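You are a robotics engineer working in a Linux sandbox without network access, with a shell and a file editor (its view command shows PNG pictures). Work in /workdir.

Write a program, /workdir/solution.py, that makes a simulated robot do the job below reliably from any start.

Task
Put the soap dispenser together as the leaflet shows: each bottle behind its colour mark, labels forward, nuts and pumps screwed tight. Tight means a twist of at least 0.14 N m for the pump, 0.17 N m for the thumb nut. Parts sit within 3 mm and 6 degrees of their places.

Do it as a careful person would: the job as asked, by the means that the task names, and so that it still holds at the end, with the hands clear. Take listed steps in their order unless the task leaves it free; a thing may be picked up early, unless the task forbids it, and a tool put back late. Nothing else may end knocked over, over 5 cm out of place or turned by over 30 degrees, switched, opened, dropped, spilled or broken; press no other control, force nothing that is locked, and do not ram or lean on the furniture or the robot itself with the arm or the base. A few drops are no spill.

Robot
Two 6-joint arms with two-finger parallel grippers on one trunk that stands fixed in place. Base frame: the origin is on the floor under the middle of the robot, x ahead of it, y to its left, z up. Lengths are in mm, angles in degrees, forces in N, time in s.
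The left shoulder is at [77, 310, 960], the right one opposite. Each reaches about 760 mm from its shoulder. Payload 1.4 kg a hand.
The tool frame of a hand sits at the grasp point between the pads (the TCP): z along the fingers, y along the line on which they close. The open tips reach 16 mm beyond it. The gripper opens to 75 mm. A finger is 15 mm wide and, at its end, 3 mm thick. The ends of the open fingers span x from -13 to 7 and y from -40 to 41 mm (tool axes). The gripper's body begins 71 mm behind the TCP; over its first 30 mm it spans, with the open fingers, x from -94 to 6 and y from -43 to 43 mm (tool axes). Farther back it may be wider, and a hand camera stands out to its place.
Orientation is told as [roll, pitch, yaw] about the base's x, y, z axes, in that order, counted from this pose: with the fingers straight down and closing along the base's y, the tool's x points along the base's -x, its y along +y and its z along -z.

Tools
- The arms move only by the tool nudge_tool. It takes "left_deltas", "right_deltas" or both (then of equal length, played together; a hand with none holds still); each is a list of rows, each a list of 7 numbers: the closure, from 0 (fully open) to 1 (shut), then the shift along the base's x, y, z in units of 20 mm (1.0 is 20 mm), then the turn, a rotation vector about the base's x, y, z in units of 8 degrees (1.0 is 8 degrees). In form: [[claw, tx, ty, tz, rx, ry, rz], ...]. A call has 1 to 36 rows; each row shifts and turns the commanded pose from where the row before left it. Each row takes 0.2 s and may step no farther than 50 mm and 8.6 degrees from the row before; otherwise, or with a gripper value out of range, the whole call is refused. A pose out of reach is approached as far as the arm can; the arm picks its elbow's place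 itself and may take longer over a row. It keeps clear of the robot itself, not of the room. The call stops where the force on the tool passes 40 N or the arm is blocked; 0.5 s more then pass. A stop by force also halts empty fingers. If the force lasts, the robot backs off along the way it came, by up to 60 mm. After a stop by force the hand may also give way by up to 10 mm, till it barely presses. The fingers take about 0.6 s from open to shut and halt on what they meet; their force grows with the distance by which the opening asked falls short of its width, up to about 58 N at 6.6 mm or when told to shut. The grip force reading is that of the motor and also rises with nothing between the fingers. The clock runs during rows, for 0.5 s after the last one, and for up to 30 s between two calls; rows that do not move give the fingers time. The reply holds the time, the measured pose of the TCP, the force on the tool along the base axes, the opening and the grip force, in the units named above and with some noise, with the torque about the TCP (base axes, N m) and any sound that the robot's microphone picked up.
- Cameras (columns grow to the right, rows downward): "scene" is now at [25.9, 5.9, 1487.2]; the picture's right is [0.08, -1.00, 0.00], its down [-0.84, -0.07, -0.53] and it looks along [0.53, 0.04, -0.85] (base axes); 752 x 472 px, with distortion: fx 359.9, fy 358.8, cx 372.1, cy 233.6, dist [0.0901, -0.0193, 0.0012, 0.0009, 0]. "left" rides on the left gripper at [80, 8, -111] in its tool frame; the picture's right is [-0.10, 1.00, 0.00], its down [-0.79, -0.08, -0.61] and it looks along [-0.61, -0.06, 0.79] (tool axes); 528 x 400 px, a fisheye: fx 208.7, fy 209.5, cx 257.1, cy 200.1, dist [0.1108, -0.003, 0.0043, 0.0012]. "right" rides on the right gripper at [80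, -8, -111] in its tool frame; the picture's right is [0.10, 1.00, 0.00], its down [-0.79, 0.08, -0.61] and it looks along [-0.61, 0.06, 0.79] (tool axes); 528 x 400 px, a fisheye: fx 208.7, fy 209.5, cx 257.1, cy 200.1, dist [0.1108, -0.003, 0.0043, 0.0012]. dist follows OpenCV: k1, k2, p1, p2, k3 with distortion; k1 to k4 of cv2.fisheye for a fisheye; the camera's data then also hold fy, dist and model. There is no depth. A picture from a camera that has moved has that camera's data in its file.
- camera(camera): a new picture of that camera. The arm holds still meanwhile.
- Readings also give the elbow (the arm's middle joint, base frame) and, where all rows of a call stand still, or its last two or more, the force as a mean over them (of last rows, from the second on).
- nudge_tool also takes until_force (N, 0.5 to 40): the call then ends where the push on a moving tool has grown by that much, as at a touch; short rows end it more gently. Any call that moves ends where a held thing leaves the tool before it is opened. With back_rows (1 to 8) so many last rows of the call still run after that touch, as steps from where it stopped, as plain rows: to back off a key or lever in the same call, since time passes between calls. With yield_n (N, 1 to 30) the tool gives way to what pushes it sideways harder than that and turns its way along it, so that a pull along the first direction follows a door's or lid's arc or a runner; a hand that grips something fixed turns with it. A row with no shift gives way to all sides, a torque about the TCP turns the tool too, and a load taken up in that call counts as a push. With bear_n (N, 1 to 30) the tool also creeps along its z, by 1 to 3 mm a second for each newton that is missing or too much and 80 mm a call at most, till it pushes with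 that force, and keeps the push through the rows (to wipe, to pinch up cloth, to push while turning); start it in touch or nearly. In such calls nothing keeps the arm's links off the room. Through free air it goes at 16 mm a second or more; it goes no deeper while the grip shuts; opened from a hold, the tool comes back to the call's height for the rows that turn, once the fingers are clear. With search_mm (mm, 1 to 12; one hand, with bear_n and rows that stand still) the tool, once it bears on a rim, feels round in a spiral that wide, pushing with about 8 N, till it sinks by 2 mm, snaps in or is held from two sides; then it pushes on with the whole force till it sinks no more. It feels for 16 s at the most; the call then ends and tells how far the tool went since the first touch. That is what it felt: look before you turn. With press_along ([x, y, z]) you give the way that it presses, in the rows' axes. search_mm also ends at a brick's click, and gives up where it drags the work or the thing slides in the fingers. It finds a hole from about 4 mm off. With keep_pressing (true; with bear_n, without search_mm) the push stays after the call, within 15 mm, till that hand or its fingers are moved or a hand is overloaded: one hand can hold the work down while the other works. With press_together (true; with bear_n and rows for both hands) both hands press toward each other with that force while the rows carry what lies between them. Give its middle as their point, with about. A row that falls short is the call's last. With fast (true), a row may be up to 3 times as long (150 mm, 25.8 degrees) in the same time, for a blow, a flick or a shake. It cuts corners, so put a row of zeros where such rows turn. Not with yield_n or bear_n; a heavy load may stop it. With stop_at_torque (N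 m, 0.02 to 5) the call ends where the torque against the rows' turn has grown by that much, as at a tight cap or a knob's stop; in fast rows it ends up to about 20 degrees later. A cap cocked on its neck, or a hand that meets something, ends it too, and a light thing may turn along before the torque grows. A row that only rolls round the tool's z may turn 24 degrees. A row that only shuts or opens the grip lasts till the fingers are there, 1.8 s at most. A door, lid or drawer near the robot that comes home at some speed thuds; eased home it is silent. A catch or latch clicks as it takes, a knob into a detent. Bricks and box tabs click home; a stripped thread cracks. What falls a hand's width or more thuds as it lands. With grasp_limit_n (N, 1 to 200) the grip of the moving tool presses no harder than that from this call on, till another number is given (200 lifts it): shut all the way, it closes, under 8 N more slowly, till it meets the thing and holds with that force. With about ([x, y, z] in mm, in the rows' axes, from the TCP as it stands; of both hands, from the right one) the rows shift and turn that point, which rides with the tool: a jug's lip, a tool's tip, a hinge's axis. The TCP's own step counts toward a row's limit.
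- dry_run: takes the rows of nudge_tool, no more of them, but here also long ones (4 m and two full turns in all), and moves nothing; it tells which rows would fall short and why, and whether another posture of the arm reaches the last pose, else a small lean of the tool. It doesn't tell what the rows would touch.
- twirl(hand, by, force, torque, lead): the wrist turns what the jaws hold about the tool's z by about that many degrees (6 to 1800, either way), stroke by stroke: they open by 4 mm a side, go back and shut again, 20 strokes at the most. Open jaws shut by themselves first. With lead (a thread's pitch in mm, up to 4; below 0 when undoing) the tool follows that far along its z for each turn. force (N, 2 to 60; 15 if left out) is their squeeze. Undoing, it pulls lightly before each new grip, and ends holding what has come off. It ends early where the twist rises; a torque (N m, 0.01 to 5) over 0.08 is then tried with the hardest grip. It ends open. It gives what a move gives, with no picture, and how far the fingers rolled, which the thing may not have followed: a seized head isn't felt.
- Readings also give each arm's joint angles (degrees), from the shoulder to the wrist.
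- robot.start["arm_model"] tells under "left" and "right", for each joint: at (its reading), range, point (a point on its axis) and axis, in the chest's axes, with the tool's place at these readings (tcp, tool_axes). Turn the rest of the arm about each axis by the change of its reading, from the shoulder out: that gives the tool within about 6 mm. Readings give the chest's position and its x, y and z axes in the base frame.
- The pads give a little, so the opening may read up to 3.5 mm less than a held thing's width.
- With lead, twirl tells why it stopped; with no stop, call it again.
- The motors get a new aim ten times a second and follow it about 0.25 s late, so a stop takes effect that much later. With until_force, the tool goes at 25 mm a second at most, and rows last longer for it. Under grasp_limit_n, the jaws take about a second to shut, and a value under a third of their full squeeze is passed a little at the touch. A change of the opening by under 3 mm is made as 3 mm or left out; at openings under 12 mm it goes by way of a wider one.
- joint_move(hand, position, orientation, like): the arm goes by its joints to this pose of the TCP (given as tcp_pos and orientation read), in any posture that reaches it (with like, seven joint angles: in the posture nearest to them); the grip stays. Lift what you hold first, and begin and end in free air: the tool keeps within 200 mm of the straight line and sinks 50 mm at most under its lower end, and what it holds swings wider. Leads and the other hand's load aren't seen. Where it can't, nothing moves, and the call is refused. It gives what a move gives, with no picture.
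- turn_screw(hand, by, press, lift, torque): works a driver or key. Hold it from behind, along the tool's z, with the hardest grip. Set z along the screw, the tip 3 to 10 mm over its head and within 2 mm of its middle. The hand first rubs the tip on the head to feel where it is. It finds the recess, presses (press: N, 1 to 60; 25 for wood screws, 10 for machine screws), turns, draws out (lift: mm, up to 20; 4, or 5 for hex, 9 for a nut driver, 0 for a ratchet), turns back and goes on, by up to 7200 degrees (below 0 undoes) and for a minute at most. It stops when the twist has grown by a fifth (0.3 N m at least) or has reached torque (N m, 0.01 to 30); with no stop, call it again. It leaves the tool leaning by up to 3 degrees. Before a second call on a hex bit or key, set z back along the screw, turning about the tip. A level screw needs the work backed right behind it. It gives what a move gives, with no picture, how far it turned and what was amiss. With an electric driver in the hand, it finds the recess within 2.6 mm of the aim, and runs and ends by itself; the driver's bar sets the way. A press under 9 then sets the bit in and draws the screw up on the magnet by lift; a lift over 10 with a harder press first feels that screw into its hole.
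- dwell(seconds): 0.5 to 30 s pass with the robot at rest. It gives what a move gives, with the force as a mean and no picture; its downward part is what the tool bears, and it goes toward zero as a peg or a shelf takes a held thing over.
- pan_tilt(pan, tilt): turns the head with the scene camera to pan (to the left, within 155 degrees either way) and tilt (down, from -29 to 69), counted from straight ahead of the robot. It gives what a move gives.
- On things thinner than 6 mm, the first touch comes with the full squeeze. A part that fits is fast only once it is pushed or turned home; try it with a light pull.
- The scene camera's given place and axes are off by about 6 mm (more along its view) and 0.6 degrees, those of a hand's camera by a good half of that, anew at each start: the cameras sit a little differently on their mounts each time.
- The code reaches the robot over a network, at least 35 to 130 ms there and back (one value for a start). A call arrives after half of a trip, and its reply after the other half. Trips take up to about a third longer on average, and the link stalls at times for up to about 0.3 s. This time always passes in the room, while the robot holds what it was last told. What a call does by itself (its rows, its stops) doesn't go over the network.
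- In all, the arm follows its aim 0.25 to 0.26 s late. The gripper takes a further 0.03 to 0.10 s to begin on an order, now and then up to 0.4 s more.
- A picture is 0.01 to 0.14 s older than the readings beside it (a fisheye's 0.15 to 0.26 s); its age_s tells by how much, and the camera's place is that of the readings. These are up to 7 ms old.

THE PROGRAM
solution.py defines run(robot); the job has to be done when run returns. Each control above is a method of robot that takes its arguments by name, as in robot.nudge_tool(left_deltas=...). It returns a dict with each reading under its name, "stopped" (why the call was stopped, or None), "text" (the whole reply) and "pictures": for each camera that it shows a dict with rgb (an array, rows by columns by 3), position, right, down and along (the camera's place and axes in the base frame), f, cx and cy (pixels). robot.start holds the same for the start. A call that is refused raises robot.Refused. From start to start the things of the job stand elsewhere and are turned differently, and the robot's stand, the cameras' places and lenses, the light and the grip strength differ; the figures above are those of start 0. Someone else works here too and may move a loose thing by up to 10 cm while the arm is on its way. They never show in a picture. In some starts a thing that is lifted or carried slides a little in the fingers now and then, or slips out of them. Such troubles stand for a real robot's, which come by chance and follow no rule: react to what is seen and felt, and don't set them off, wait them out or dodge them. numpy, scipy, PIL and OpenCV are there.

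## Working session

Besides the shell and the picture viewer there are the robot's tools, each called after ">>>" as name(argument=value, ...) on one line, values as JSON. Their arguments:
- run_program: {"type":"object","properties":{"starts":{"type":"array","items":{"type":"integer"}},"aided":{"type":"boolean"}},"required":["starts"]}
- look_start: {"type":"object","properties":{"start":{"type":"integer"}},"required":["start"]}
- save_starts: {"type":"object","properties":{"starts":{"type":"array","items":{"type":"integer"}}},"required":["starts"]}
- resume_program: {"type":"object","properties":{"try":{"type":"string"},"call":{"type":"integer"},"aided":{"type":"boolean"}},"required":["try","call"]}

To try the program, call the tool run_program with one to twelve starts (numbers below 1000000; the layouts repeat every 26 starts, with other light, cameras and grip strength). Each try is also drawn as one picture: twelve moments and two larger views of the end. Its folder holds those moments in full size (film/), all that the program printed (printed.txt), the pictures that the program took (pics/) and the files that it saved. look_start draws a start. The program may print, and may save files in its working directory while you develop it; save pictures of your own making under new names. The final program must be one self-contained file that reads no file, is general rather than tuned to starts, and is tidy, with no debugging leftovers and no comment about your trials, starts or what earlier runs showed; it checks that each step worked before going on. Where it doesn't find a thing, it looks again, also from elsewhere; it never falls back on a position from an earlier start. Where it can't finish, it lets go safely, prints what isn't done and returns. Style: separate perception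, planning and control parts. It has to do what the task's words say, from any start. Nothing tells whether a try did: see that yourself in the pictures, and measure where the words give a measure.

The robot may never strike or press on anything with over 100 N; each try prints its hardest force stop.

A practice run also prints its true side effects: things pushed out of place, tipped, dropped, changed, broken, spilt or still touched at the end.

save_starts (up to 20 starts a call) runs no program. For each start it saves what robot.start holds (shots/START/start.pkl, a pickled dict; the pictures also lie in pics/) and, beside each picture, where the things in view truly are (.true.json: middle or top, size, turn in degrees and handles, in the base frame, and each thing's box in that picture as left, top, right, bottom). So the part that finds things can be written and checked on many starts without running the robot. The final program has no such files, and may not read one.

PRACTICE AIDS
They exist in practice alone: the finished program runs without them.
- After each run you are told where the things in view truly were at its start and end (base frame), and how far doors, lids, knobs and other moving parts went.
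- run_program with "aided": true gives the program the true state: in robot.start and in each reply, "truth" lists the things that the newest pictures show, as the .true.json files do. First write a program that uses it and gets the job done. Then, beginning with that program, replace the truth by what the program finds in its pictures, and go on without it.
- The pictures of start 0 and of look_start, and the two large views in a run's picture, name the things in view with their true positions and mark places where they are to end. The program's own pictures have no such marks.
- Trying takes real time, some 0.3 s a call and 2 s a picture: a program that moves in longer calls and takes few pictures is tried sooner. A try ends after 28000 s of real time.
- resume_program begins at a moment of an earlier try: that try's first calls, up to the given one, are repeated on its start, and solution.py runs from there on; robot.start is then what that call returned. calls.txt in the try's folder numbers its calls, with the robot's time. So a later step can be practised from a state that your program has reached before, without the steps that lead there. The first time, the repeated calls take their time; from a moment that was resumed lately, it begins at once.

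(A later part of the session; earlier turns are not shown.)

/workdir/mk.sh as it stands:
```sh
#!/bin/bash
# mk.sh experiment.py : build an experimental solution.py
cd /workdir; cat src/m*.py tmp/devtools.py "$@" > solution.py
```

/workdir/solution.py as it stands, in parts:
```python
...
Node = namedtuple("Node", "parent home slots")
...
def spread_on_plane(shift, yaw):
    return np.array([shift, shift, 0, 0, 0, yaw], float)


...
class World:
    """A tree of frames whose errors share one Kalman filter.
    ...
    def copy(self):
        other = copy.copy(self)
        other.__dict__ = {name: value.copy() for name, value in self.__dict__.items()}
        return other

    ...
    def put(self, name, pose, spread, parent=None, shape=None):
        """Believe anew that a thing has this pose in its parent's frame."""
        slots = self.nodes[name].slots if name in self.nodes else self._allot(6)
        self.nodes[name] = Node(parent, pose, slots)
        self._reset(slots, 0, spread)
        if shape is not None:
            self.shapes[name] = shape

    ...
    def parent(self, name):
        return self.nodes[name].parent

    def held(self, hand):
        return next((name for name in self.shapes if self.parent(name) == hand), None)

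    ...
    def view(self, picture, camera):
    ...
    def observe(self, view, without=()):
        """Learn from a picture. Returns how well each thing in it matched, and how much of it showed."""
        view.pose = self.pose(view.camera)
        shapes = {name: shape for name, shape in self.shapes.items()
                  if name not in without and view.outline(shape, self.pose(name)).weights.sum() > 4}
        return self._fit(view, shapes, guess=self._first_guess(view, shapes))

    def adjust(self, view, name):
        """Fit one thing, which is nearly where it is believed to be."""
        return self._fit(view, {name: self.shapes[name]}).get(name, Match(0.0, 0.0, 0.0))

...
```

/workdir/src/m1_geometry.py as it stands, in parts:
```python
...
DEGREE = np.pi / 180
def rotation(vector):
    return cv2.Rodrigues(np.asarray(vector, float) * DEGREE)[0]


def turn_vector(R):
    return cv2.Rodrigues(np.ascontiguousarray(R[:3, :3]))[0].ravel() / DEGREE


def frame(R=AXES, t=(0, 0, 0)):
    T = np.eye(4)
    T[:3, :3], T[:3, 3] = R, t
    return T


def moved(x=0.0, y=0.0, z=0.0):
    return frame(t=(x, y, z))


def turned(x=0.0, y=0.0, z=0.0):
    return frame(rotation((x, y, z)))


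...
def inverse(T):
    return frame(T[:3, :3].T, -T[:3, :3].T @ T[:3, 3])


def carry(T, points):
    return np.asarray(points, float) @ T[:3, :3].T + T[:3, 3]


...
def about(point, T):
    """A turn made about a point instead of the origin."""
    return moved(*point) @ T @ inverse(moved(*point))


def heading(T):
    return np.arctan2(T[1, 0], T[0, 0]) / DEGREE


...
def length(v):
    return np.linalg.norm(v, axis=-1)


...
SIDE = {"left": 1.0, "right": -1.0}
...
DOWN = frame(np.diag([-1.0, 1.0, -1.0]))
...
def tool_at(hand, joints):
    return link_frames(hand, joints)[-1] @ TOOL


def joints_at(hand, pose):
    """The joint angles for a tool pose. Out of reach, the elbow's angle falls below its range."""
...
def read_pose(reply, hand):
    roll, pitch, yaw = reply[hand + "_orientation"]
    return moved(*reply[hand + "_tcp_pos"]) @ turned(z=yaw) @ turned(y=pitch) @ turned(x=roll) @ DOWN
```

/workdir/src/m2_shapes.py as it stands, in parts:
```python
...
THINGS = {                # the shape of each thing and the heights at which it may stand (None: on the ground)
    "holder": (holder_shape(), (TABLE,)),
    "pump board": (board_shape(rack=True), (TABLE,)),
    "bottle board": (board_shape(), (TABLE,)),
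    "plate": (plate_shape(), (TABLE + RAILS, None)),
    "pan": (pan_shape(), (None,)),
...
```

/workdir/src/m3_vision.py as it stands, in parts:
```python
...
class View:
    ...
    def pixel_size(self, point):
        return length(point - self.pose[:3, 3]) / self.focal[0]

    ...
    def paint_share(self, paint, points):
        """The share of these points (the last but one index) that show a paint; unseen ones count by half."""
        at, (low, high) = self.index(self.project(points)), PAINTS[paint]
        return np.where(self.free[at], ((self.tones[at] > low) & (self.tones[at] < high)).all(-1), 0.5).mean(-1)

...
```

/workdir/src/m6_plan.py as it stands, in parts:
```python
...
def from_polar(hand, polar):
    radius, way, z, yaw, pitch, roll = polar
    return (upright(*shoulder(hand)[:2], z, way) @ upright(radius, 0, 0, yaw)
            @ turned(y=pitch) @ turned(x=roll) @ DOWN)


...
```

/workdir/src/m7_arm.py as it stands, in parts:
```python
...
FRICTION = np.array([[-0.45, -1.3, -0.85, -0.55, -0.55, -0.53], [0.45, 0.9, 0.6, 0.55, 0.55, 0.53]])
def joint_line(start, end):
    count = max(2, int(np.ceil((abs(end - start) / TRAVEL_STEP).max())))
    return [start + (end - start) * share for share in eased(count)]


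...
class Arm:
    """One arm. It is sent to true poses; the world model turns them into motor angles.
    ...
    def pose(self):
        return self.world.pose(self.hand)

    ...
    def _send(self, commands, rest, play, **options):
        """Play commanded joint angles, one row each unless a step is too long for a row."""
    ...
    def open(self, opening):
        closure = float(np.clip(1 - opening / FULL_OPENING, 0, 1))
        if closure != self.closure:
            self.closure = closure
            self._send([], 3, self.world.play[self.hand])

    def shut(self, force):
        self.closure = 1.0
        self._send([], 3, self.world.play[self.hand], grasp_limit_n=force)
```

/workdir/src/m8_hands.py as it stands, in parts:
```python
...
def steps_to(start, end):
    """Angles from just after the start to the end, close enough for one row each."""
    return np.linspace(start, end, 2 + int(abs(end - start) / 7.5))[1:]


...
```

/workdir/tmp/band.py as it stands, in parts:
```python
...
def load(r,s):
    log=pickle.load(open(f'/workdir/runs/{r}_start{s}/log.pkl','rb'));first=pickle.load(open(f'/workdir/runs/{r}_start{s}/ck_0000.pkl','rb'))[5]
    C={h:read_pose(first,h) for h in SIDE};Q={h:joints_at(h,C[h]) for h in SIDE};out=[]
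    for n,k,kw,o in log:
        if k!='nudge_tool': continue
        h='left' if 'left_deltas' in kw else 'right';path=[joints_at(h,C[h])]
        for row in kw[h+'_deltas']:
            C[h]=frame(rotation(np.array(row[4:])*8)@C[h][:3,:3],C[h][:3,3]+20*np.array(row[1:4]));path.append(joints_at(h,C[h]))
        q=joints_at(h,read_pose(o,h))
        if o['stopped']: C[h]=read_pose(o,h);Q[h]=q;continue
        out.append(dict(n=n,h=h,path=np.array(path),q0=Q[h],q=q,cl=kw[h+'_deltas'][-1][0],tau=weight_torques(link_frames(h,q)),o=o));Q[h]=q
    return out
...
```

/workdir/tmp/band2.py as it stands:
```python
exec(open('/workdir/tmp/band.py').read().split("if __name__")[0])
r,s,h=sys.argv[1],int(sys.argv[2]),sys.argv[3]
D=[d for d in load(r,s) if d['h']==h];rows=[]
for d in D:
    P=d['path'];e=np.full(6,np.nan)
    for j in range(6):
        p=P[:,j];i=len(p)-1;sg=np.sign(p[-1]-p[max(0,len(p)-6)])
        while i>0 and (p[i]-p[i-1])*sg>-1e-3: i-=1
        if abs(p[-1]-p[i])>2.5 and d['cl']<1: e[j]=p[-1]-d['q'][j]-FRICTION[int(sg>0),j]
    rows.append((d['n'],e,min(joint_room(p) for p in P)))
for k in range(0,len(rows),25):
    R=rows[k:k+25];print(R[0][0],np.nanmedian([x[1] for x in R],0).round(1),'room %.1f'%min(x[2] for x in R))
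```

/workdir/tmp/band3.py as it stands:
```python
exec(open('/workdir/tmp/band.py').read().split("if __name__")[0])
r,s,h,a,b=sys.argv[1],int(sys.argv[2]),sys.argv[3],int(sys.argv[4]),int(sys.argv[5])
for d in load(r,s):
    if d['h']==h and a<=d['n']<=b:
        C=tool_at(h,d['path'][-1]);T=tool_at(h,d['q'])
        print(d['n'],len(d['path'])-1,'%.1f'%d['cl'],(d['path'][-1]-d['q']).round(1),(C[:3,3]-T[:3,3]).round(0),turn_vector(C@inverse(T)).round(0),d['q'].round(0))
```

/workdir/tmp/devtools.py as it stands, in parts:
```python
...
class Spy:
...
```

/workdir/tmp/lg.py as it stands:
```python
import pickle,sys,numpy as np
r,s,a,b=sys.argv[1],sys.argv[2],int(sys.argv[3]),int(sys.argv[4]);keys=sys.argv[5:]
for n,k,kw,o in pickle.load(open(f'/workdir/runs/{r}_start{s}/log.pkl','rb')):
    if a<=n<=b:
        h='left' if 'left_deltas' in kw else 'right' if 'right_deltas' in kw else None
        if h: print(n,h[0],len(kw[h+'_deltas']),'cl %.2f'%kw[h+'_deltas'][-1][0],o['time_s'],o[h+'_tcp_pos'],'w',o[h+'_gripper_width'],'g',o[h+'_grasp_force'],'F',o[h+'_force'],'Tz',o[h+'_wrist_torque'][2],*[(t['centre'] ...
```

```bash
cd /workdir && export OMP_NUM_THREADS=1 && python3 tmp/band2.py 024 32 left; python3 tmp/band2.py 024 32 right; python3 tmp/band2.py 024 31 left; python3 tmp/band2.py 024 31 right; head -c 1500 runs/024_start32/calls.txt
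```

```text
1 [-0.   0.   0.  -0.1  0.   0.2] room 5.6
43 [-0.1  0.4 -0.3  0.3  nan  0.3] room 1.1
82 [ 0.2  0.3 -0.1  0.1 -0.4 -0. ] room 1.5
119 [ 0.2  0.8 -0.2 -0.1 -0.5  nan] room 4.2
156 [-0.1  0.2  0.3 -0.1 -0.1  0.2] room 3.2
188 [ nan  0.2  nan -0.2  nan -0.1] room 3.5
217 [ nan  nan  nan -0.8  nan  0.1] room 3.5
244 [-0.1  0.9  0.1 -1.1 -0.1 -0.1] room 1.8
300 [ nan  1.4 -0.3 -0.9  nan -0.1] room 1.8
330 [ nan  1.4 -0.5 -0.7  nan -0.3] room 1.9
357 [-0.9  1.2 -0.8 -0.6  0.3  1. ] room 1.9
411 [ 0.4  1.4 -1.2 -0.1 -0.1 -0.2] room 4.1
444 [ 0.2  1.6 -2.   0.4  0.3 -0. ] room 4.4
471 [ 0.2  1.4 -1.5  0.1  0.1 -0.2] room 4.2
531 [ 0.1  1.7 -1.9  0.2  0.1 -0.1] room 4.5
560 [ 0.1  1.5 -2.1  0.4  0.5 -0.3] room 5.3
649 [-0.5  1.6 -2.1  0.3  0.3  0.5] room 4.9
681 [ 0.3  1.9 -2.3  0.4  0.1 -0.3] room 4.9
708 [-1.   3.3 -5.4  5.5  0.4  1. ] room 4.8
738 [ 0.4  3.3 -8.1  5.9 -2.   1. ] room 23.9
772 [-2.4  3.2 -5.8  3.2  4.1  1.4] room 5.7
804 [-3.5  2.4 -3.9  4.6  4.4  2.7] room 22.1
2 [-0.1  0.1  0.3 -0.3  0.1  0.1] room 3.7
387 [-0.2  0.4  0.1 -0.1  0.1  0.1] room 1.1
498 [ 0.1  0.6  0.   0.  -0.2 -0.1] room 0.9
607 [-0.1  0.7 -0.2  0.2 -0.1 -0.1] room 1.5
644 [ 0.2  0.4  0.1  0.1  0.  -0.2] room 2.8
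1 [ 0.1  0.4  0.1 -0.  -0.1 -0.1] room 2.3
43 [ 0.   0.2  0.2 -0.4  0.3  0.1] room 2.0
80 [ 0.   0.3 -0.1 -0.  -0.2  0.1] room 1.2
116 [ 0.3  0.7 -0.4  0.3 -0.2 -0. ] room 2.2
179 [ nan  0.3  0.1  0.2  nan -0. ] room 2.3
209 [ nan  0.1  0.2  nan  nan -0.3] room 2.4
238 [ nan -0.3  0.2  nan  nan -0.6] room 2.7
264 [ 0.4 -0.2  0.1  0.1 -0.3 -0.4] room 2.2
300 [ nan -0.6 -0.1  0.4  nan -0.3] room 2.6
329 [ nan -0.2 -0.7  0.9  nan -0.4] room 2.6
357 [ nan -0.5 -0.4  0.9  nan -0.5] room 2.6
384 [ 0.2  0.4 -1.4  1.5  0.1 -0.4] room 1.9
445 [-0.  -0.1 -1.2  1.3  0.1 -0.1] room 1.8
475 [-0.2  0.2 -1.7  1.5  0.2  0.1] room 0.7
537 [-0.2 -0.  -1.5  1.6  0.1  0.1] room 1.0
569 [ 0.   0.  -1.5  1.7 -0.3 -1. ] room 3.2
596 [-0.3 -0.  -1.6  1.7 -0.1 -0.3] room -0.3
675 [ 0.5 -0.4 -1.   1.7  0.1 -0.6] room 3.1
703 [-0.3 -0.5 -1.7  1.8 -0.1  1.3] room -0.3
734 [ 0.1 -0.7 -1.   1.4 -0.1 -0.4] room 2.2
2 [ 0.1  0.2  0.3 -0.2 -0.  -0.2] room 1.8
393 [ 0.   0.3  0.3 -0.4  0.2 -0.2] room 1.1
497 [ 0.   0.1  0.8 -0.6  0.1  0.1] room 2.6
614 [-0.2 -0.2  0.8 -0.6  0.2  0.1] room 2.2
763 [-0.2 -0.3  0.5 -0.5  0.1  0.2] room 7.4
799 [-0.3 -0.8  0.8 -0.6  0.   0.6] room 13.6
1 6.6 s nudge_tool
2 10.2 s nudge_tool
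3 11.4 s pan_tilt
4 11.5 s camera
5 48.5 s nudge_tool
6 48.6 s camera
7 54.1 s nudge_tool
8 54.2 s camera
9 62.3 s nudge_tool
10 67.6 s nudge_tool
11 67.7 s camera
12 73.8 s nudge_tool
13 73.9 s camera
14 76.2 s nudge_tool
15 83.1 s nudge_tool
16 83.2 s camera
17 86.2 s nudge_tool
18 86.2 s camera
19 88.4 s nudge_tool
20 89.8 s nudge_tool
21 91.7 s nudge_tool
22 94.9 s nudge_tool
23 96.5 s nudge_tool
24 98.7 s nudge_tool
25 100.1 s nudge_tool
26 101.3 s nudge_tool
27 103.3 s nudge_tool
28 103.4 s camera
29 105.6 s nudge_tool
30 111.2 s nudge_tool
31 111.3 s camera
32 115.2 s nudge_tool
33 115.3 s camera
34 118.8 s nudge_tool
35 120.8 s nudge_tool
36 123.2 s nudge_tool
37 123.3 s camera
38 129.9 s nudge_tool
39 130.0 s camera
40 133.9 s nudge_tool
41 136.2 s nudge_tool
42 138.6 s nudge_tool
43 141.0 s nudge_tool
44 141.1 s camera
45 144.1 s nudge_tool
46 144.1 s camera
47 147.1 s nudge_tool
48 147.2 s camera
49 149.4 s nudge_tool
50 150.8 s nudge_tool
51 152.8 s nudge_tool
52 152.9 s camera
53 155.6 s nudge_tool
54 160.2 s nudge_tool
55 160.3 s camera
56 163.8 s nudge_tool
57 166.2 s nudge_tool
58 166.2 s camera
59 169.5 s nudge_tool
60 171.7 s nudge_tool
61 174.1 s nudge_tool
62 174.2 s camera
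63 183.1 s nudge_tool
64 183.2 s camera
65 186.7 s nudge_tool
66 189.1 s nudge_tool
67 191.5 s nudge_tool
68 191.5 s camera
69 195.1 s nudge_tool
70 195.2 s camera
71 198.3 s nudge_tool
72 198.4 s camera
73 201.4 s nudge_tool
74 201.5 s camera
75 2/workdir/tmp/band2.py:12: RuntimeWarning: All-NaN slice encountered
  R=rows[k:k+25];print(R[0][0],np.nanmedian([x[1] for x in R],0).round(1),'room %.1f'%min(x[2] for x in R))
/workdir/tmp/band2.py:12: RuntimeWarning: All-NaN slice encountered
  R=rows[k:k+25];print(R[0][0],np.nanmedian([x[1] for x in R],0).round(1),'room %.1f'%min(x[2] for x in R))
```

```bash
cd /workdir && cat > tmp/e1.py <<'EOF'
def run(robot):
    robot=SPY[0]=Spy(robot)
    W=World(robot.start);h='left';A=Arm(robot,W,h)
    ref=joints_at(h,from_polar(h,(330,20,1000,0,-5,0)))
    def go(path): A._send(path,2,np.zeros(6))
    def measure(tag):
        out=[]
        for s in (1,-1):
            go(joint_line(joints_at(h,A.command),ref-5*s)+joint_line(ref-5*s,ref));out.append(A.joints-ref)
        mid=(out[0]+out[1])/2;C=tool_at(h,ref);T=tool_at(h,ref+mid)
        print(tag,'mid',mid.round(2),'half',((out[1]-out[0])/2).round(2),'cart',(T[:3,3]-C[:3,3]).round(1),turn_vector(T@inverse(C)).round(2))
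    measure('start');print(robot.last['text'][:1500])
    print(robot._r.dry_run(left_deltas=[[0,1,0,0,0,0,0],[0,40,0,0,0,0,0]])['text'][:1500])
    measure('again')
    P=tool_at(h,ref)
    def at(y): return joints_at(h,about(P[:3,3],turned(z=y))@P)
    for k in range(3):
        for i in range(12):
            go([at(y) for y in steps_to(0,-70)]);go([at(y) for y in steps_to(-70,60)]);go([at(y) for y in steps_to(60,0)])
        measure('strokes')
    rng=np.random.default_rng(0)
    for k in range(3):
        for i in range(25):
            e=ref+rng.uniform(-1.5,1.5,6);go(joint_line(joints_at(h,A.command),e)+[e+(ref-e)*s for s in np.linspace(0,1,5)])
        measure('small')
    for k in range(2):
        for i in range(15):
            A.shut(30);A.open(40)
        measure('grip')
    R=P@DOWN
    ori=[np.arctan2(R[2,1],R[2,2])/DEGREE,-np.arcsin(R[2,0])/DEGREE,heading(R)]
    r=robot.joint_move(hand=h,position=P[:3,3].tolist(),orientation=ori,like=list(robot.last[h+'_joint angles']));print(r['text'][:1500])
    A.command=P;measure('jm');measure('jm')
EOF
./mk.sh tmp/e1.py
```

```text
(no output)
```

>>> run_program(starts=[26], aided=true)

```text
start 26: the program ran to its end; ended at 727 s after 269 calls; force stops 0; side effects: none; picture: runs/025_start26/film.png
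truly, at the start (base frame, mm): dispenser holder middle [467.0, 77.0, 798.0], turned -64.0 degrees; shampoo refill bottle middle [546.0, 324.0, 806.0], turned -30.0 degrees; conditioner refill bottle middle [487.0, 420.0, 806.0], turned -119.0 degrees; body wash refill bottle middle [456.0, 303.0, 806.0], turned -143.0 degrees; lock plate middle [414.0, -154.0, 763.0], turned 6.0 degrees; drip pan middle [357.0, 403.0, 757.0], turned -83.0 degrees; pump middle [558.0, -134.0, 813.0], turned -84.0 degrees; pump middle [565.0, -204.0, 813.0], turned -84.0 degrees; pump middle [572.0, -274.0, 813.0], turned -84.0 degrees; thumb nut middle [373.0, -269.0, 756.0], turned -166.0 degrees; thumb nut middle [473.0, -277.0, 756.0], turned -61.0 degrees; note block middle [308.0, 585.0, 780.0], turned -86.0 degrees; bottle board middle [449.0, 390.0, 744.0], turned -83.0 degrees; steel cup middle [308.0, 680.0, 777.0], turned -90.0 degrees; green caddy middle [485.0, 630.0, 772.0], turned -90.0 degrees; pump board middle [456.0, -215.0, 780.0], turned -84.0 degrees
truly, at the end (base frame, mm): dispenser holder middle [467.0, 77.0, 798.0], turned -64.0 degrees; shampoo refill bottle middle [546.0, 324.0, 806.0], turned -30.0 degrees; conditioner refill bottle middle [487.0, 420.0, 806.0], turned -119.0 degrees; body wash refill bottle middle [456.0, 303.0, 806.0], turned -143.0 degrees; lock plate middle [414.0, -154.0, 763.0], turned 6.0 degrees; drip pan middle [357.0, 403.0, 757.0], turned -83.0 degrees; pump middle [558.0, -134.0, 813.0], turned -84.0 degrees; pump middle [565.0, -204.0, 813.0], turned -84.0 degrees; pump middle [572.0, -274.0, 813.0], turned -84.0 degrees; thumb nut middle [373.0, -269.0, 756.0], turned -166.0 degrees; thumb nut middle [473.0, -277.0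, 756.0], turned -61.0 degrees; bottle board middle [449.0, 390.0, 744.0], turned -83.0 degrees; note block middle [308.0, 585.0, 780.0], turned -86.0 degrees; green caddy middle [485.0, 630.0, 772.0], turned -90.0 degrees; steel cup middle [308.0, 680.0, 777.0], turned -90.0 degrees; pump board middle [456.0, -215.0, 780.0], turned -84.0 degrees
elbow: [93.9, -325.2, 1222.9]
left joints allow a turn about the tool's z of: [120.0, -120.0]
chest position: [-0.1, 0.2, 959.9]
chest axes: [[1.0, 0.0, 0.0], [0.0, 1.0, 0.0], [0.0, 0.0, 1.0]]
head pan, tilt: [3.7, 52.1]
left hand would fall short: row 2 (row 2: joint 4 at its end (1 is at the shoulder); short by 747.0 mm and 0.0 degrees; no clear posture reaches the last pose from here)
again mid [-0.02  0.17 -0.11  0.14  0.14  0.07] half [0.34 0.91 0.79 0.6  0.69 0.51] cart [-0.1  0.2 -0.5] [0.05 0.24 0.06]
strokes mid [-0.12  0.15 -0.05  0.06  0.06 -0.78] half [0.36 1.1  0.61 0.63 0.64 0.64] cart [ 0.   0.1 -0.5] [ 0.06  0.19 -0.89]
strokes mid [-0.15  0.22 -0.08  0.07 -0.16 -1.54] half [0.51 0.96 0.89 0.44 0.42 0.68] cart [ 0.2 -0.1 -0.8] [-0.09  0.18 -1.7 ]
strokes mid [-0.21  0.18 -0.09  0.11 -0.21 -2.18] half [0.38 1.01 0.78 0.49 0.44 0.61] cart [ 0.1 -0.1 -0.6] [-0.09  0.18 -2.4 ]
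small mid [-0.25  0.07  0.14 -0.15 -0.18 -2.29] half [0.4  1.08 0.69 0.56 0.61 0.73] cart [ 0.3 -0.1 -1. ] [ 0.    0.06 -2.54]
small mid [-0.36  0.08  0.3  -0.13 -0.21 -2.23] half [0.33 1.04 0.73 0.56 0.64 0.56] cart [-0.1 -1.1 -1.7] [-0.1   0.23 -2.6 ]
small mid [-0.17  0.38 -0.33  0.2  -0.26 -2.27] half [0.43 1.04 0.76 0.64 0.49 0.51] cart [ 0.6  0.2 -0.7] [-0.15  0.22 -2.45]
grip mid [-0.32  0.27 -0.14  0.04 -0.38 -2.37] half [0.32 1.   0.77 0.65 0.61 0.67] cart [ 0.9 -0.8 -0.9] [-0.22  0.09 -2.71]
grip mid [-0.34  0.49 -0.51  0.33 -0.2  -2.15] half [0.39 1.07 0.61 0.6  0.43 0.5 ] cart [ 1.1 -0.6 -0.5] [-0.12  0.28 -2.5 ]
time_s: 716.7
left_tcp_pos: [366.7, 413.7, 991.8]
left_orientation: [0.3, -2.6, 19.2]
left_force: [1.3, 1.1, -0.1]
left_wrist_torque: [-0.01, 0.03, -0.03]
left_gripper_width: 40.0
left_grasp_force: 0.1
left_joint angles: [-20.1, 19.8, 0.0, 78.3, 79.4, 90.2, -0.9]
left_elbow: [163.0, 338.1, 1208.2]
right_tcp_pos: [248.4, -476.3, 977.0]
right_orientation: [-0.1, 0.9, -0.6]
right_force: [0.5, -0.1, 0.0]
right_wrist_torque: [0.04, 0.0, 0.0]
right_gripper_width: 75.0
right_grasp_force: 0.1
right_joint angles: [-36.9, 4.9, 0.0, 100.3, 75.4, 90.7, -36.3]
right_elbow: [94.0, -326.1, 1222.9]
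chest position: [-0.1, 0.2, 959.9]
chest axes: [[1.0, 0.0, 0.0], [0.0, 1.0, 0.0], [0.0, 0.0, 1.0]]
head pan, tilt: [3.7, 52.1]
jm mid [-0.03  0.37 -0.34  0.27 -0.03 -0.17] half [0.49 1.05 0.6  0.64 0.44 0.41] cart [ 0.4  0.  -0.5] [-0.12  0.28 -0.2 ]
jm mid [-0.06  0.14  0.16 -0.04 -0.06  0.12] half [0.45 1.22 0.4  0.83 0.49 0.5 ] cart [-0.1 -0.7 -1.4] [-0.15  0.21  0.05]
```

```bash
cd /workdir && export OMP_NUM_THREADS=1 && cat runs/025_start26/printed.txt | head -30 | cut -c1-200; cat > tmp/band4.py <<'EOF'
exec(open('/workdir/tmp/lib.py').read())
def eul(T):
    R=T@DOWN;return np.array([np.arctan2(R[2,1],R[2,2]),-np.arcsin(R[2,0]),np.arctan2(R[1,0],R[0,0])])/DEGREE
def fe(p,e): return moved(*p)@turned(z=e[2])@turned(y=e[1])@turned(x=e[0])@DOWN
def load(r,s,mode):
    log=pickle.load(open(f'/workdir/runs/{r}_start{s}/log.pkl','rb'));first=pickle.load(open(f'/workdir/runs/{r}_start{s}/ck_0000.pkl','rb'))[5]
    C={h:read_pose(first,h) for h in SIDE};out=[]
    for n,k,kw,o in log:
        if k!='nudge_tool': continue
        h='left' if 'left_deltas' in kw else 'right';path=[joints_at(h,C[h])]
        for row in kw[h+'_deltas']:
            sh,tu=20*np.array(row[1:4]),np.array(row[4:])*8
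            if mode[0]=='d': sh=np.round(sh,mode[1]);tu=np.round(tu,mode[2])
            C[h]=frame(rotation(tu)@C[h][:3,:3],C[h][:3,3]+sh)
            if mode[0]=='a': C[h]=fe(np.round(C[h][:3,3],mode[1]),np.round(eul(C[h]),mode[2]))
            path.append(joints_at(h,C[h]))
        if mode[0]=='c': C[h]=fe(np.round(C[h][:3,3],mode[1]),np.round(eul(C[h]),mode[2]))
        q=joints_at(h,read_pose(o,h))
        if o['stopped']: C[h]=read_pose(o,h);continue
        out.append(dict(n=n,h=h,path=np.array(path),q=q,cl=kw[h+'_deltas'][-1][0]))
    return out
for s in (31,32,28):
  for mode in [('n',),('d',1,2),('d',1,1),('d',2,2),('a',1,2),('a',1,1),('c',1,1),('c',1,2)]:
    E=[]
    for d in load('024',s,mode):
        if d['h']!='left' or not 400<d['n']<700: continue
        P=d['path'];e=np.full(6,np.nan)
        for j in range(6):
            p=P[:,j];i=len(p)-1;sg=np.sign(p[-1]-p[max(0,len(p)-6)])
            while i>0 and (p[i]-p[i-1])*sg>-1e-1: i-=1
            if abs(p[-1]-p[i])>2.5 and d['cl']<1: e[j]=p[-1]-d['q'][j]-FRICTION[int(sg>0),j]
        E.append(e)
    print(s,mode,np.nanmedian(E,0).round(2))
EOF
python3 tmp/band4.py
```

```text
start mid [-0.04  0.07  0.01  0.03  0.13  0.09] half [0.34 0.96 0.87 0.47 0.7  0.61] cart [-0.1  0.1 -0.4] [0.08 0.14 0.06]
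time_s: 5.7
left_tcp_pos: [364.4, 414.6, 991.3]
left_orientation: [0.8, -2.6, 21.0]
left_force: [-1.0, 0.8, -1.0]
left_mean force: [0.04, -0.03, -1.56]
left_wrist_torque: [0.03, 0.02, 0.0]
left_gripper_width: 75.0
left_grasp_force: 0.2
left_joint angles: [-20.3, 19.3, 0.0, 78.9, 79.2, 90.8, 0.6]
left_elbow: [161.0, 336.9, 1208.9]
right_tcp_pos: [248.6, -476.3, 977.1]
right_orientation: [-0.2, 0.9, -0.6]
right_force: [0.3, 1.3, 0.2]
right_mean force: [-0.09, 0.38, 0.16]
right_wrist_torque: [0.02, -0.01, 0.0]
right_gripper_width: 75.0
right_grasp_force: 0.0
right_joint angles: [-36.9, 4.9, 0.0, 100.3, 75.4, 90.7, -36.3]
right_elbow: [93.9, -325.2, 1222.9]
left joints allow a turn about the tool's z of: [120.0, -120.0]
chest position: [-0.1, 0.2, 959.9]
chest axes: [[1.0, 0.0, 0.0], [0.0, 1.0, 0.0], [0.0, 0.0, 1.0]]
head pan, tilt: [3.7, 52.1]
left hand would fall short: row 2 (row 2: joint 4 at its end (1 is at the shoulder); short by 747.0 mm and 0.0 degrees; no clear posture reaches the last pose from here)
again mid [-0.02  0.17 -0.11  0.14  0.14  0.07] half [0.34 0.91 0.79 0.6  0.69 0.51] cart [-0.1  0.2 -0.5] [0.05 0.24 0.06]
strokes mid [-0.12  0.15 -0.05  0.06  0.06 -0.78] half [0.36 1.1  0.61 0.63 0.64 0.64] cart [ 0.   0.1 -0.5] [ 0.06  0.19 -0.89]
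strokes mid [-0.15  0.22 -0.08  0.07 -0.16 -1.54] half [0.51 0.96 0.89 0.44 0.42 0.68] cart [ 0.2 -0.1 -0.8] [-0.09  0.18 -1.7 ]
strokes mid [-0.21  0.18 -0.09  0.11 -0.21 -2.18] half [0.38 1.01 0.78 0.49 0.44 0.61] cart [ 0.1 -0.1 -0.6] [-0.09  0.18 -2.4 ]
small mid [-0.25  0.07  0.14 -0.15 -0.18 -2.29] half [0.4  1.08 0.69 0.56 0.61 0.73] cart [ 0.3 -0.1 -1. ] [ 0.    0.06 -2.54]
31 ('n',) [-0.04  0.02 -1.48  1.56  0.09 -0.23]
31 ('d', 1, 2) [-0.09  0.11  0.03 -0.05  0.07  0.26]
31 ('d', 1, 1) [ 0.83  1.8  -1.54  2.51 -1.6   5.51]
31 ('d', 2, 2) [ 0.07 -0.08 -1.35  1.38  0.06  0.03]
31 ('a', 1, 2) [-0.24  0.31 -0.2   0.25  0.28  0.09]
31 ('a', 1, 1) [-0.07 -0.83  1.33 -0.84  1.23  3.56]
31 ('c', 1, 1) [ 0.04  0.7  -2.09  2.32 -0.    0.09]
31 ('c', 1, 2) [-0.01 -0.08 -1.3   1.5   0.13 -0.2 ]
32 ('n',) [ 0.23  1.48 -1.88  0.15  0.17 -0.15]
32 ('d', 1, 2) [-0.03  0.09  0.15 -0.14  0.14  0.23]
32 ('d', 1, 1) [-2.83  2.17 -6.42  6.8   5.75  3.05]
32 ('d', 2, 2) [ 0.28  1.57 -1.99  0.36  0.12 -0.03]
32 ('a', 1, 2) [-0.17 -0.07  0.55 -0.51  0.38  0.34]
32 ('a', 1, 1) [ 0.43 -0.61  1.53 -2.25 -1.36 -3.22]
32 ('c', 1, 1) [-0.29  1.64 -2.05  0.16  0.96 -0.14]
32 ('c', 1, 2) [ 0.15  1.62 -1.89  0.    0.15 -0.16]
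28 ('n',) [-0.02  0.54 -0.26 -0.11  0.03 -0.09]
28 ('d', 1, 2) [-0.04  0.24 -0.01 -0.05 -0.01 -0.  ]
28 ('d', 1, 1) [-0.23 -0.98  2.43 -1.59  2.14  4.51]
28 ('d', 2, 2) [ 0.    0.52 -0.26 -0.12 -0.03 -0.11]
28 ('a', 1, 2) [-0.1   0.32 -0.22  0.16 -0.03  0.14]
28 ('a', 1, 1) [ 1.23 -0.42  0.28 -0.61 -3.   -1.86]
28 ('c', 1, 1) [ 0.21  0.89 -0.53  0.06 -0.32 -0.3 ]
28 ('c', 1, 2) [ 0.09  0.57 -0.38 -0.08 -0.06 -0.18]
```

```bash
cd /workdir && export OMP_NUM_THREADS=1 && sed -i 's/C\[h\]=frame(rotation(np.array(row\[4:\])\*8)@C\[h\]\[:3,:3\],C\[h\]\[:3,3\]+20\*np.array(row\[1:4\]))/C[h]=frame(rotation((np.array(row[4:])*8).round(2))@C[h][:3,:3],C[h][:3,3]+(20*np.array(row[1:4])).round(1))/' tmp/band.py && python3 tmp/band3.py 024 32 left 712 735; python3 tmp/lg.py 024 32 716 730 pan; W=140 tmp/v.sh 024 32 712 730; cat tmp/v.sh
```

```text
712 4 1.0 [ 0.2  1.3 -1.  -1.7  0.9  0.6] [11. -4. -2.] [-0. -2.  1.] [ -40.   14.  111.   54.   -9. -109.]
713 3 0.4 [ 0.1  0.9 -1.  -0.6  0.7  0.5] [ 7. -2. -0.] [ 0. -1.  1.] [ -40.   15.  111.   53.   -9. -109.]
715 7 0.4 [ 0.3 -1.1 -1.2  0.8 -0.8 -0.7] [ 2. -3. 11.] [-2. -1. -0.] [ -40.   11.  105.   62.   -9. -112.]
716 28 0.4 [ 0.3 -0.8 -0.9  0.4  0.8  1.1] [5. 1. 8.] [-0. -1.  1.] [-36.  11. 105.  55.   9.  64.]
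718 9 0.4 [-0.2  2.   2.2 -3.4  0.7  0.7] [ -0.   2. -20.] [1. 0. 1.] [-37.  13. 110.  48.   9.  65.]
719 3 1.0 [-0.1  1.1  1.1 -1.3  0.7  0.7] [ -1.   2. -11.] [1. 0. 1.] [-37.  14. 111.  46.   9.  65.]
720 4 1.0 [-0.3  1.6  1.6 -2.5 -1.  -4.5] [ -5.   1. -15.] [ 1.  1. -5.] [-37.  14. 112.  45.   8.  56.]
721 4 1.0 [-0.6  1.7  1.6 -2.5 -1.2 -6.2] [ -6.   0. -15.] [ 1.  1. -7.] [-37.  14. 112.  44.   7.  50.]
722 4 1.0 [-0.5  1.8  1.8  0.2  0.6  0.4] [-13.   8. -18.] [ 3.  3. -0.] [-37.  14. 112.  44.   8.  51.]
723 3 0.4 [-1.   2.1  2.  -1.5 -0.3  0.5] [-11.  -0. -19.] [ 1.  2. -1.] [-36.  14. 111.  45.   9.  51.]
725 8 0.4 [ 0.1  2.2 -5.6  5.6  0.5  0.7] [ 4. -1. 12.] [1. 2. 1.] [-36.   8. 108.  51.   9.  51.]
726 3 0.2 [ 0.   2.2 -5.5  5.4  0.5  0.7] [ 4. -1. 12.] [2. 1. 1.] [-36.   8. 108.  51.   9.  51.]
727 30 0.2 [-0.   4.  -3.5  4.3 -0.4 -0.8] [-3. -3. -5.] [-3.  4. -1.] [ 39.  11. 137.  24.   0.  53.]
729 9 0.2 [-0.2  3.6 -3.4  4.7 -0.2  0.4] [-3. -4. -5.] [-3.  4.  0.] [ 39.  15. 137.  21.   0.  52.]
730 9 0.2 [-0.3  3.8 -3.5  4.6 -0.7  0. ] [-2. -6. -5.] [-4.  3. -0.] [ 39.  15. 136.  21.   1.  53.]
731 9 0.2 [-0.3  3.7 -3.4  4.5 -0.6  0.1] [-2. -5. -5.] [-3.  3. -0.] [ 38.  16. 135.  22.   1.  54.]
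732 9 0.2 [-0.2  3.8 -3.4  4.  -0.5  0.1] [-1. -4. -6.] [-3.  3. -0.] [ 38.  15. 135.  23.   1.  54.]
733 9 0.2 [-0.2  3.6 -4.   4.1 -0.5  0. ] [ 2. -1. -3.] [-3.  3. -0.] [ 37.  16. 135.  24.   1.  54.]
735 9 0.2 [-0.3  3.9 -4.3  4.4 -0.7 -0.2] [ 3. -2. -3.] [-3.  3. -1.] [ 37.  15. 134.  24.   1.  54.]
716 l 28 cl 0.39 1690.4 [324.7, 93.0, 922.8] w 46.1 g 0.1 F [-1.3, 0.2, -2.3] Tz -0.03 ([293.0, 418.0, 757.0], -89.0, 0)
718 l 9 cl 0.39 1693.6 [321.1, 90.4, 886.5] w 45.6 g 0.0 F [-0.7, 1.0, 12.3] Tz -0.02 ([293.0, 418.0, 757.0], -89.0, 0)
719 l 3 cl 1.00 1695.2 [322.1, 89.6, 877.6] w 28.8 g 41.3 F [0.4, 0.0, 6.8] Tz -0.01 ([293.0, 418.0, 757.0], -89.0, 0)
720 l 4 cl 1.00 1696.6 [321.5, 89.4, 877.1] w 28.8 g 40.8 F [-0.9, 0.1, 8.2] Tz 0.78 ([293.0, 418.0, 757.0], -89.0, 0)
721 l 4 cl 1.00 1698.0 [322.5, 90.0, 877.4] w 28.8 g 41.3 F [-0.1, -0.7, 8.8] Tz 1.08 ([293.0, 418.0, 757.0], -89.0, 0)
722 l 4 cl 1.00 1699.3 [322.2, 90.5, 877.1] w 28.8 g 41.2 F [0.4, 0.5, 10.1] Tz -0.02 ([293.0, 418.0, 757.0], -89.0, 0)
723 l 3 cl 0.39 1701.2 [320.8, 98.4, 878.8] w 45.6 g 0.0 F [-0.2, 1.6, 2.0] Tz 0.08 ([293.0, 418.0, 757.0], -89.0, 0)
725 l 8 cl 0.39 1704.1 [324.3, 100.7, 925.5] w 45.8 g 0.1 F [-1.0, -0.2, -2.3] Tz -0.02 ([293.0, 418.0, 757.0], -89.0, 0)
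726 l 3 cl 0.23 1705.6 [324.3, 100.8, 925.8] w 57.8 g 0.0 F [-0.6, -0.7, -2.9] Tz -0.02 ([293.0, 418.0, 757.0], -89.0, 0)
727 l 30 cl 0.23 1712.3 [282.4, 437.1, 800.9] w 57.8 g 0.1 F [0.9, -0.1, 2.6] Tz 0.0 ([293.0, 418.0, 757.0], -89.0, 0)
729 l 9 cl 0.23 1715.0 [283.5, 439.4, 784.1] w 57.8 g 0.0 F [0.3, -0.4, 1.4] Tz -0.05 ([293.0, 418.0, 757.0], -89.0, 0)
730 l 9 cl 0.23 1717.4 [285.1, 440.2, 785.9] w 57.8 g 0.1 F [-0.4, 1.0, 1.3] Tz -0.06 ([293.0, 418.0, 757.0], -89.0, 0)
 712 1680 stroke left 184.95 twists [0.0, -06, -05, -03, -02, -02, -03, 16, -03, -01, -05, -03, 06, 14, 18] free 11 h -13
 714 1681 see l holder:82/26/76 pan:68/28/58 fipu:67/97/61 sepu:69/87/60 thpu:51/85/37 grbo:66/12/41 whbo:58/14/31 senu:69/23/44 plate:73/19
 714 1681 third pump on holder T(61 24 103 y111 t0) err(0.2 -0.7 -0.7 y-1 l0) 
 715 1684 slide miss [1.3 -0.7 0.7] [-0. -0.8 1.2] F [0.2 -0.8 -2.1]
 716 1690 line_up left left 2.2 third pump
 717 1690 see l holder:80/48/79 pan:82/1.00/81 sepu:67/46/57 thpu:70/94/69 orbo:76/13/34 grbo:60/13/56 whbo:73/12/69 senu:79/1.00/78 plate:7
 717 1690 third pump on holder T(61 24 103 y111 t0) err(0.3 -0.8 -0.8 y-2 l0) 
 718 1694 slide miss [-2.6 -0.6 6.8] [0.1 0.3 -0.2] F [-0.7 1. 12.3]
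 718 1694 shut_on left third pump 42.0
 719 1695 opening 28.8
 722 1699 stroke left 265 twists [68, 98] free 11 h 15
 724 1701 see l holder:78/40/77 pan:76/1.00/63 sepu:15/27/11 thpu:59/72/52 grbo:58/24/56 senu:74/1.00/72 plate:73/21/69
 724 1701 third pump on holder T(62 23 103 y107 t1) err(-0.4 0.1 -1.0 y1 l1) 
 725 1704 == done screw the third pump on T(61 23 102 y107 t0) err(0.7 -0.8 0.0 y1 l1) | holder T(385 119 798 y174 t0) err(-6.3 0.2 0.0 y0 l
 725 1704 == put the drip pan in
 725 1704 plan pan left tilt 0.0 cost 0.0
 725 1704 take pan
 725 1704 grip pan
 726 1706 travel left
 728 1712 see l pan:81/1.00/80
 728 1712 pan on None T(123 -288 17 y97 t0) err(0.6 -0.2 0.5 y0 l0) 
 728 1712 line_up left left 1.8 pan
 729 1715 settle miss [-4.7 6.5 -11.1] [1.4 -2.4 0.5]
 730 1717 settle miss [-3.2 7.4 -9.4] [2. -1.9 1. ]
#!/bin/bash
# v.sh run start from to [grep -v pattern]
awk -v a=$3 -v b=$4 '$1>=a && $1<=b' /workdir/runs/$1_start$2/trace.txt | sed -E 's/ +/ /g; s/\[ /[/g; s/ (pubo|bobo):[0-9./]+//g; s/0\.([0-9][0-9])/\1/g' | grep -vE "${5:-NOTHING}" | cut -c1-${W:-190}
```

```bash
cd /workdir && export OMP_NUM_THREADS=1 && cat >> tmp/lib.py <<'EOF'
TNAMES={'dispenser holder':'holder','lock plate':'plate','thumb nut':'nut','drip pan':'pan','pump':'pump','bottle board':'bottle board','pump board':'pump board','shampoo refill bottle':'orange bottle','conditioner refill bottle':'white bottle','body wash refill bottle':'green bottle'}
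CENTRE={'holder':(0,0,58),'plate':(0,0,2),'nut':(0,0,7.5),'pan':(0,0,8.5),'pump':(0,-5.5,-7.7),'bottle':(0,0,57),'board':(0,0,4)}
def load_w(f):
    Wd,cam,pic,tr=pickle.load(open(f,'rb'));W=World.__new__(World);W.__dict__=Wd;W.nodes={k:Node(*v) for k,v in W.nodes.items()};W.shapes={k:THINGS[k][0] for k in W.shapes};return W,cam,pic,tr
def true_of(W,name,tr):
    k=name if name in TNAMES.values() else name.split()[-1];c=carry(W.pose(name),CENTRE[name.split()[-1]])
    ts=[t for t in tr or [] if TNAMES.get(t['name'])==k]
    if not ts: return None,None
    t=min(ts,key=lambda t:length(np.array(t['centre'])-c));return t,c-t['centre']
EOF
cat > tmp/gone.py <<'EOF'
exec(open('/workdir/tmp/lib.py').read())
rng=np.random.default_rng(0);out=[]
for s in sys.argv[2:]:
    for f in sorted(glob.glob(f'/workdir/runs/024_start{s}/w_*.pkl'))[6::2]:
        W,cam,pic,tr=load_w(f);v=W.view(pic,cam);W0=W.copy();m=W.observe(v);held=W.held(cam) if cam in SIDE else None
        for n,x in m.items():
            if x.share<.3: continue
            t,e=true_of(W,n,tr)
            if t is None: continue
            sh=W.shapes[n];pts=carry(W.pose(n),sh.patches)
            out.append((s,f[-8:-4],cam,n,W.parent(n),1,*x,v.paint_share(sh.paint,pts),length(e),t['tilt'],v.pixel_size(W.pose(n)[:3,3])))
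        c=[n for n,x in m.items() if x.share>.3 and W.parent(n) not in SIDE and 'board' not in n]
        for n in rng.permutation(c)[:2]:
            n=str(n);X=W.copy();a=rng.uniform(0,6.3);d=rng.uniform(12,80);X.put(n,moved(d*np.cos(a),d*np.sin(a))@W.pose(n),spread_on_plane(2,2))
            x=X.adjust(v,n)
            if x.share>.3: out.append((s,f[-8:-4],cam,n,W.parent(n),0,*x,v.paint_share(X.shapes[n].paint,carry(X.pose(n),X.shapes[n].patches)),length((X.pose(n)-W.pose(n))[:3,3]),0,v.pixel_size(W.pose(n)[:3,3])))
pickle.dump(out,open(sys.argv[1],'wb'))
EOF
(python3 tmp/gone.py tmp/g1.pkl 26 28 31 & python3 tmp/gone.py tmp/g2.pkl 29 30 32 27 33; wait); cat > tmp/gone2.py <<'EOF'
import pickle,numpy as np
D=pickle.load(open('/workdir/tmp/g1.pkl','rb'))+pickle.load(open('/workdir/tmp/g2.pkl','rb'))
np.set_printoptions(suppress=True,precision=2,linewidth=200)
for k in ('holder','bottle','plate','nut','pump','pan','board'):
  for sc in (0,1):
    P=np.array([d[6:] for d in D if d[3].split()[-1]==k and d[5]==1 and d[10]<11 and d[11]<8 and (d[2]=='scene')==sc]);N=np.array([d[6:] for d in D if d[3].split()[-1]==k and d[5]==0 and d[10]>6 and (d[2]=='scene')==sc])
    if len(P): print(k,sc,len(P),'pos q',np.percentile(P[:,0],[0,2,10,50]),'w',np.percentile(P[:,2],[0,2,10,50]),'p',np.percentile(P[:,3],[0,2,10,50]))
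    if len(N): print('    ',len(N),'neg q',np.percentile(N[:,0],[50,80,95,100]),'w',np.percentile(N[:,2],[50,80,95,100]),'p',np.percentile(N[:,3],[50,80,95,100]))
EOF
python3 tmp/gone2.py
```

```text
holder 0 203 pos q [0.55 0.63 0.68 0.74] w [0.51 0.55 0.61 0.7 ] p [0.21 0.29 0.47 0.75]
     84 neg q [0.18 0.43 0.7  0.81] w [0.12 0.27 0.62 0.8 ] p [0.5  0.73 0.83 1.  ]
holder 1 11 pos q [0.68 0.68 0.69 0.72] w [0.62 0.62 0.66 0.7 ] p [0.83 0.83 0.83 1.  ]
     3 neg q [0.32 0.34 0.35 0.35] w [0.12 0.15 0.16 0.16] p [0.25 0.35 0.4  0.42]
bottle 0 420 pos q [0.28 0.46 0.63 0.75] w [0.21 0.38 0.56 0.72] p [0.   0.   0.12 0.75]
     149 neg q [0.12 0.17 0.35 0.82] w [0.07 0.13 0.3  0.81] p [0.25 0.75 1.   1.  ]
bottle 1 20 pos q [0.66 0.67 0.7  0.76] w [0.61 0.62 0.65 0.73] p [0.   0.   0.   0.12]
     5 neg q [0.22 0.24 0.25 0.25] w [0.1  0.16 0.2  0.21] p [0. 0. 0. 0.]
plate 0 217 pos q [0.23 0.61 0.69 0.78] w [0.18 0.58 0.66 0.75] p [0.25 0.25 0.44 0.75]
     82 neg q [0.18 0.36 0.56 0.67] w [0.09 0.19 0.37 0.59] p [0.5  0.75 1.   1.  ]
plate 1 11 pos q [0.69 0.7  0.71 0.76] w [0.48 0.5  0.55 0.7 ] p [0.62 0.62 0.62 0.75]
     6 neg q [0.28 0.34 0.44 0.47] w [0.16 0.24 0.3  0.32] p [0.5  0.5  0.69 0.75]
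nut 0 363 pos q [0.3  0.53 0.6  0.77] w [0.16 0.41 0.52 0.73] p [0. 0. 0. 1.]
     119 neg q [0.1  0.23 0.34 0.45] w [0.05 0.12 0.29 0.33] p [0.   0.25 0.5  1.  ]
nut 1 23 pos q [0.51 0.51 0.54 0.77] w [0.48 0.48 0.52 0.74] p [1. 1. 1. 1.]
     5 neg q [0.12 0.17 0.18 0.18] w [0.08 0.09 0.12 0.12] p [0. 0. 0. 0.]
pump 0 516 pos q [0.26 0.43 0.54 0.68] w [0.12 0.35 0.46 0.63] p [0.25 0.62 0.91 1.  ]
     157 neg q [0.13 0.3  0.64 0.73] w [0.08 0.19 0.58 0.72] p [0.38 0.93 1.   1.  ]
pump 1 34 pos q [0.65 0.66 0.66 0.69] w [0.59 0.6  0.61 0.63] p [0.75 0.92 1.   1.  ]
     7 neg q [0.1  0.36 0.6  0.67] w [0.06 0.21 0.51 0.63] p [0.5  0.8  0.96 1.  ]
pan 0 188 pos q [0.21 0.41 0.49 0.76] w [0.11 0.21 0.41 0.62] p [0.1  0.29 0.6  1.  ]
     79 neg q [0.36 0.58 0.73 0.8 ] w [0.18 0.4  0.55 0.73] p [0.4 0.7 1.  1. ]
pan 1 11 pos q [0.8  0.8  0.8  0.84] w [0.77 0.77 0.77 0.84] p [0.9  0.92 1.   1.  ]
     3 neg q [0.45 0.56 0.62 0.64] w [0.39 0.42 0.43 0.44] p [0.3  0.72 0.93 1.  ]
board 0 199 pos q [0.01 0.45 0.74 0.82] w [0.01 0.19 0.69 0.79] p [0.33 0.42 0.62 0.79]
board 1 13 pos q [0.8  0.81 0.81 0.83] w [0.8  0.8  0.8  0.82] p [0.83 0.85 0.92 0.92]
```

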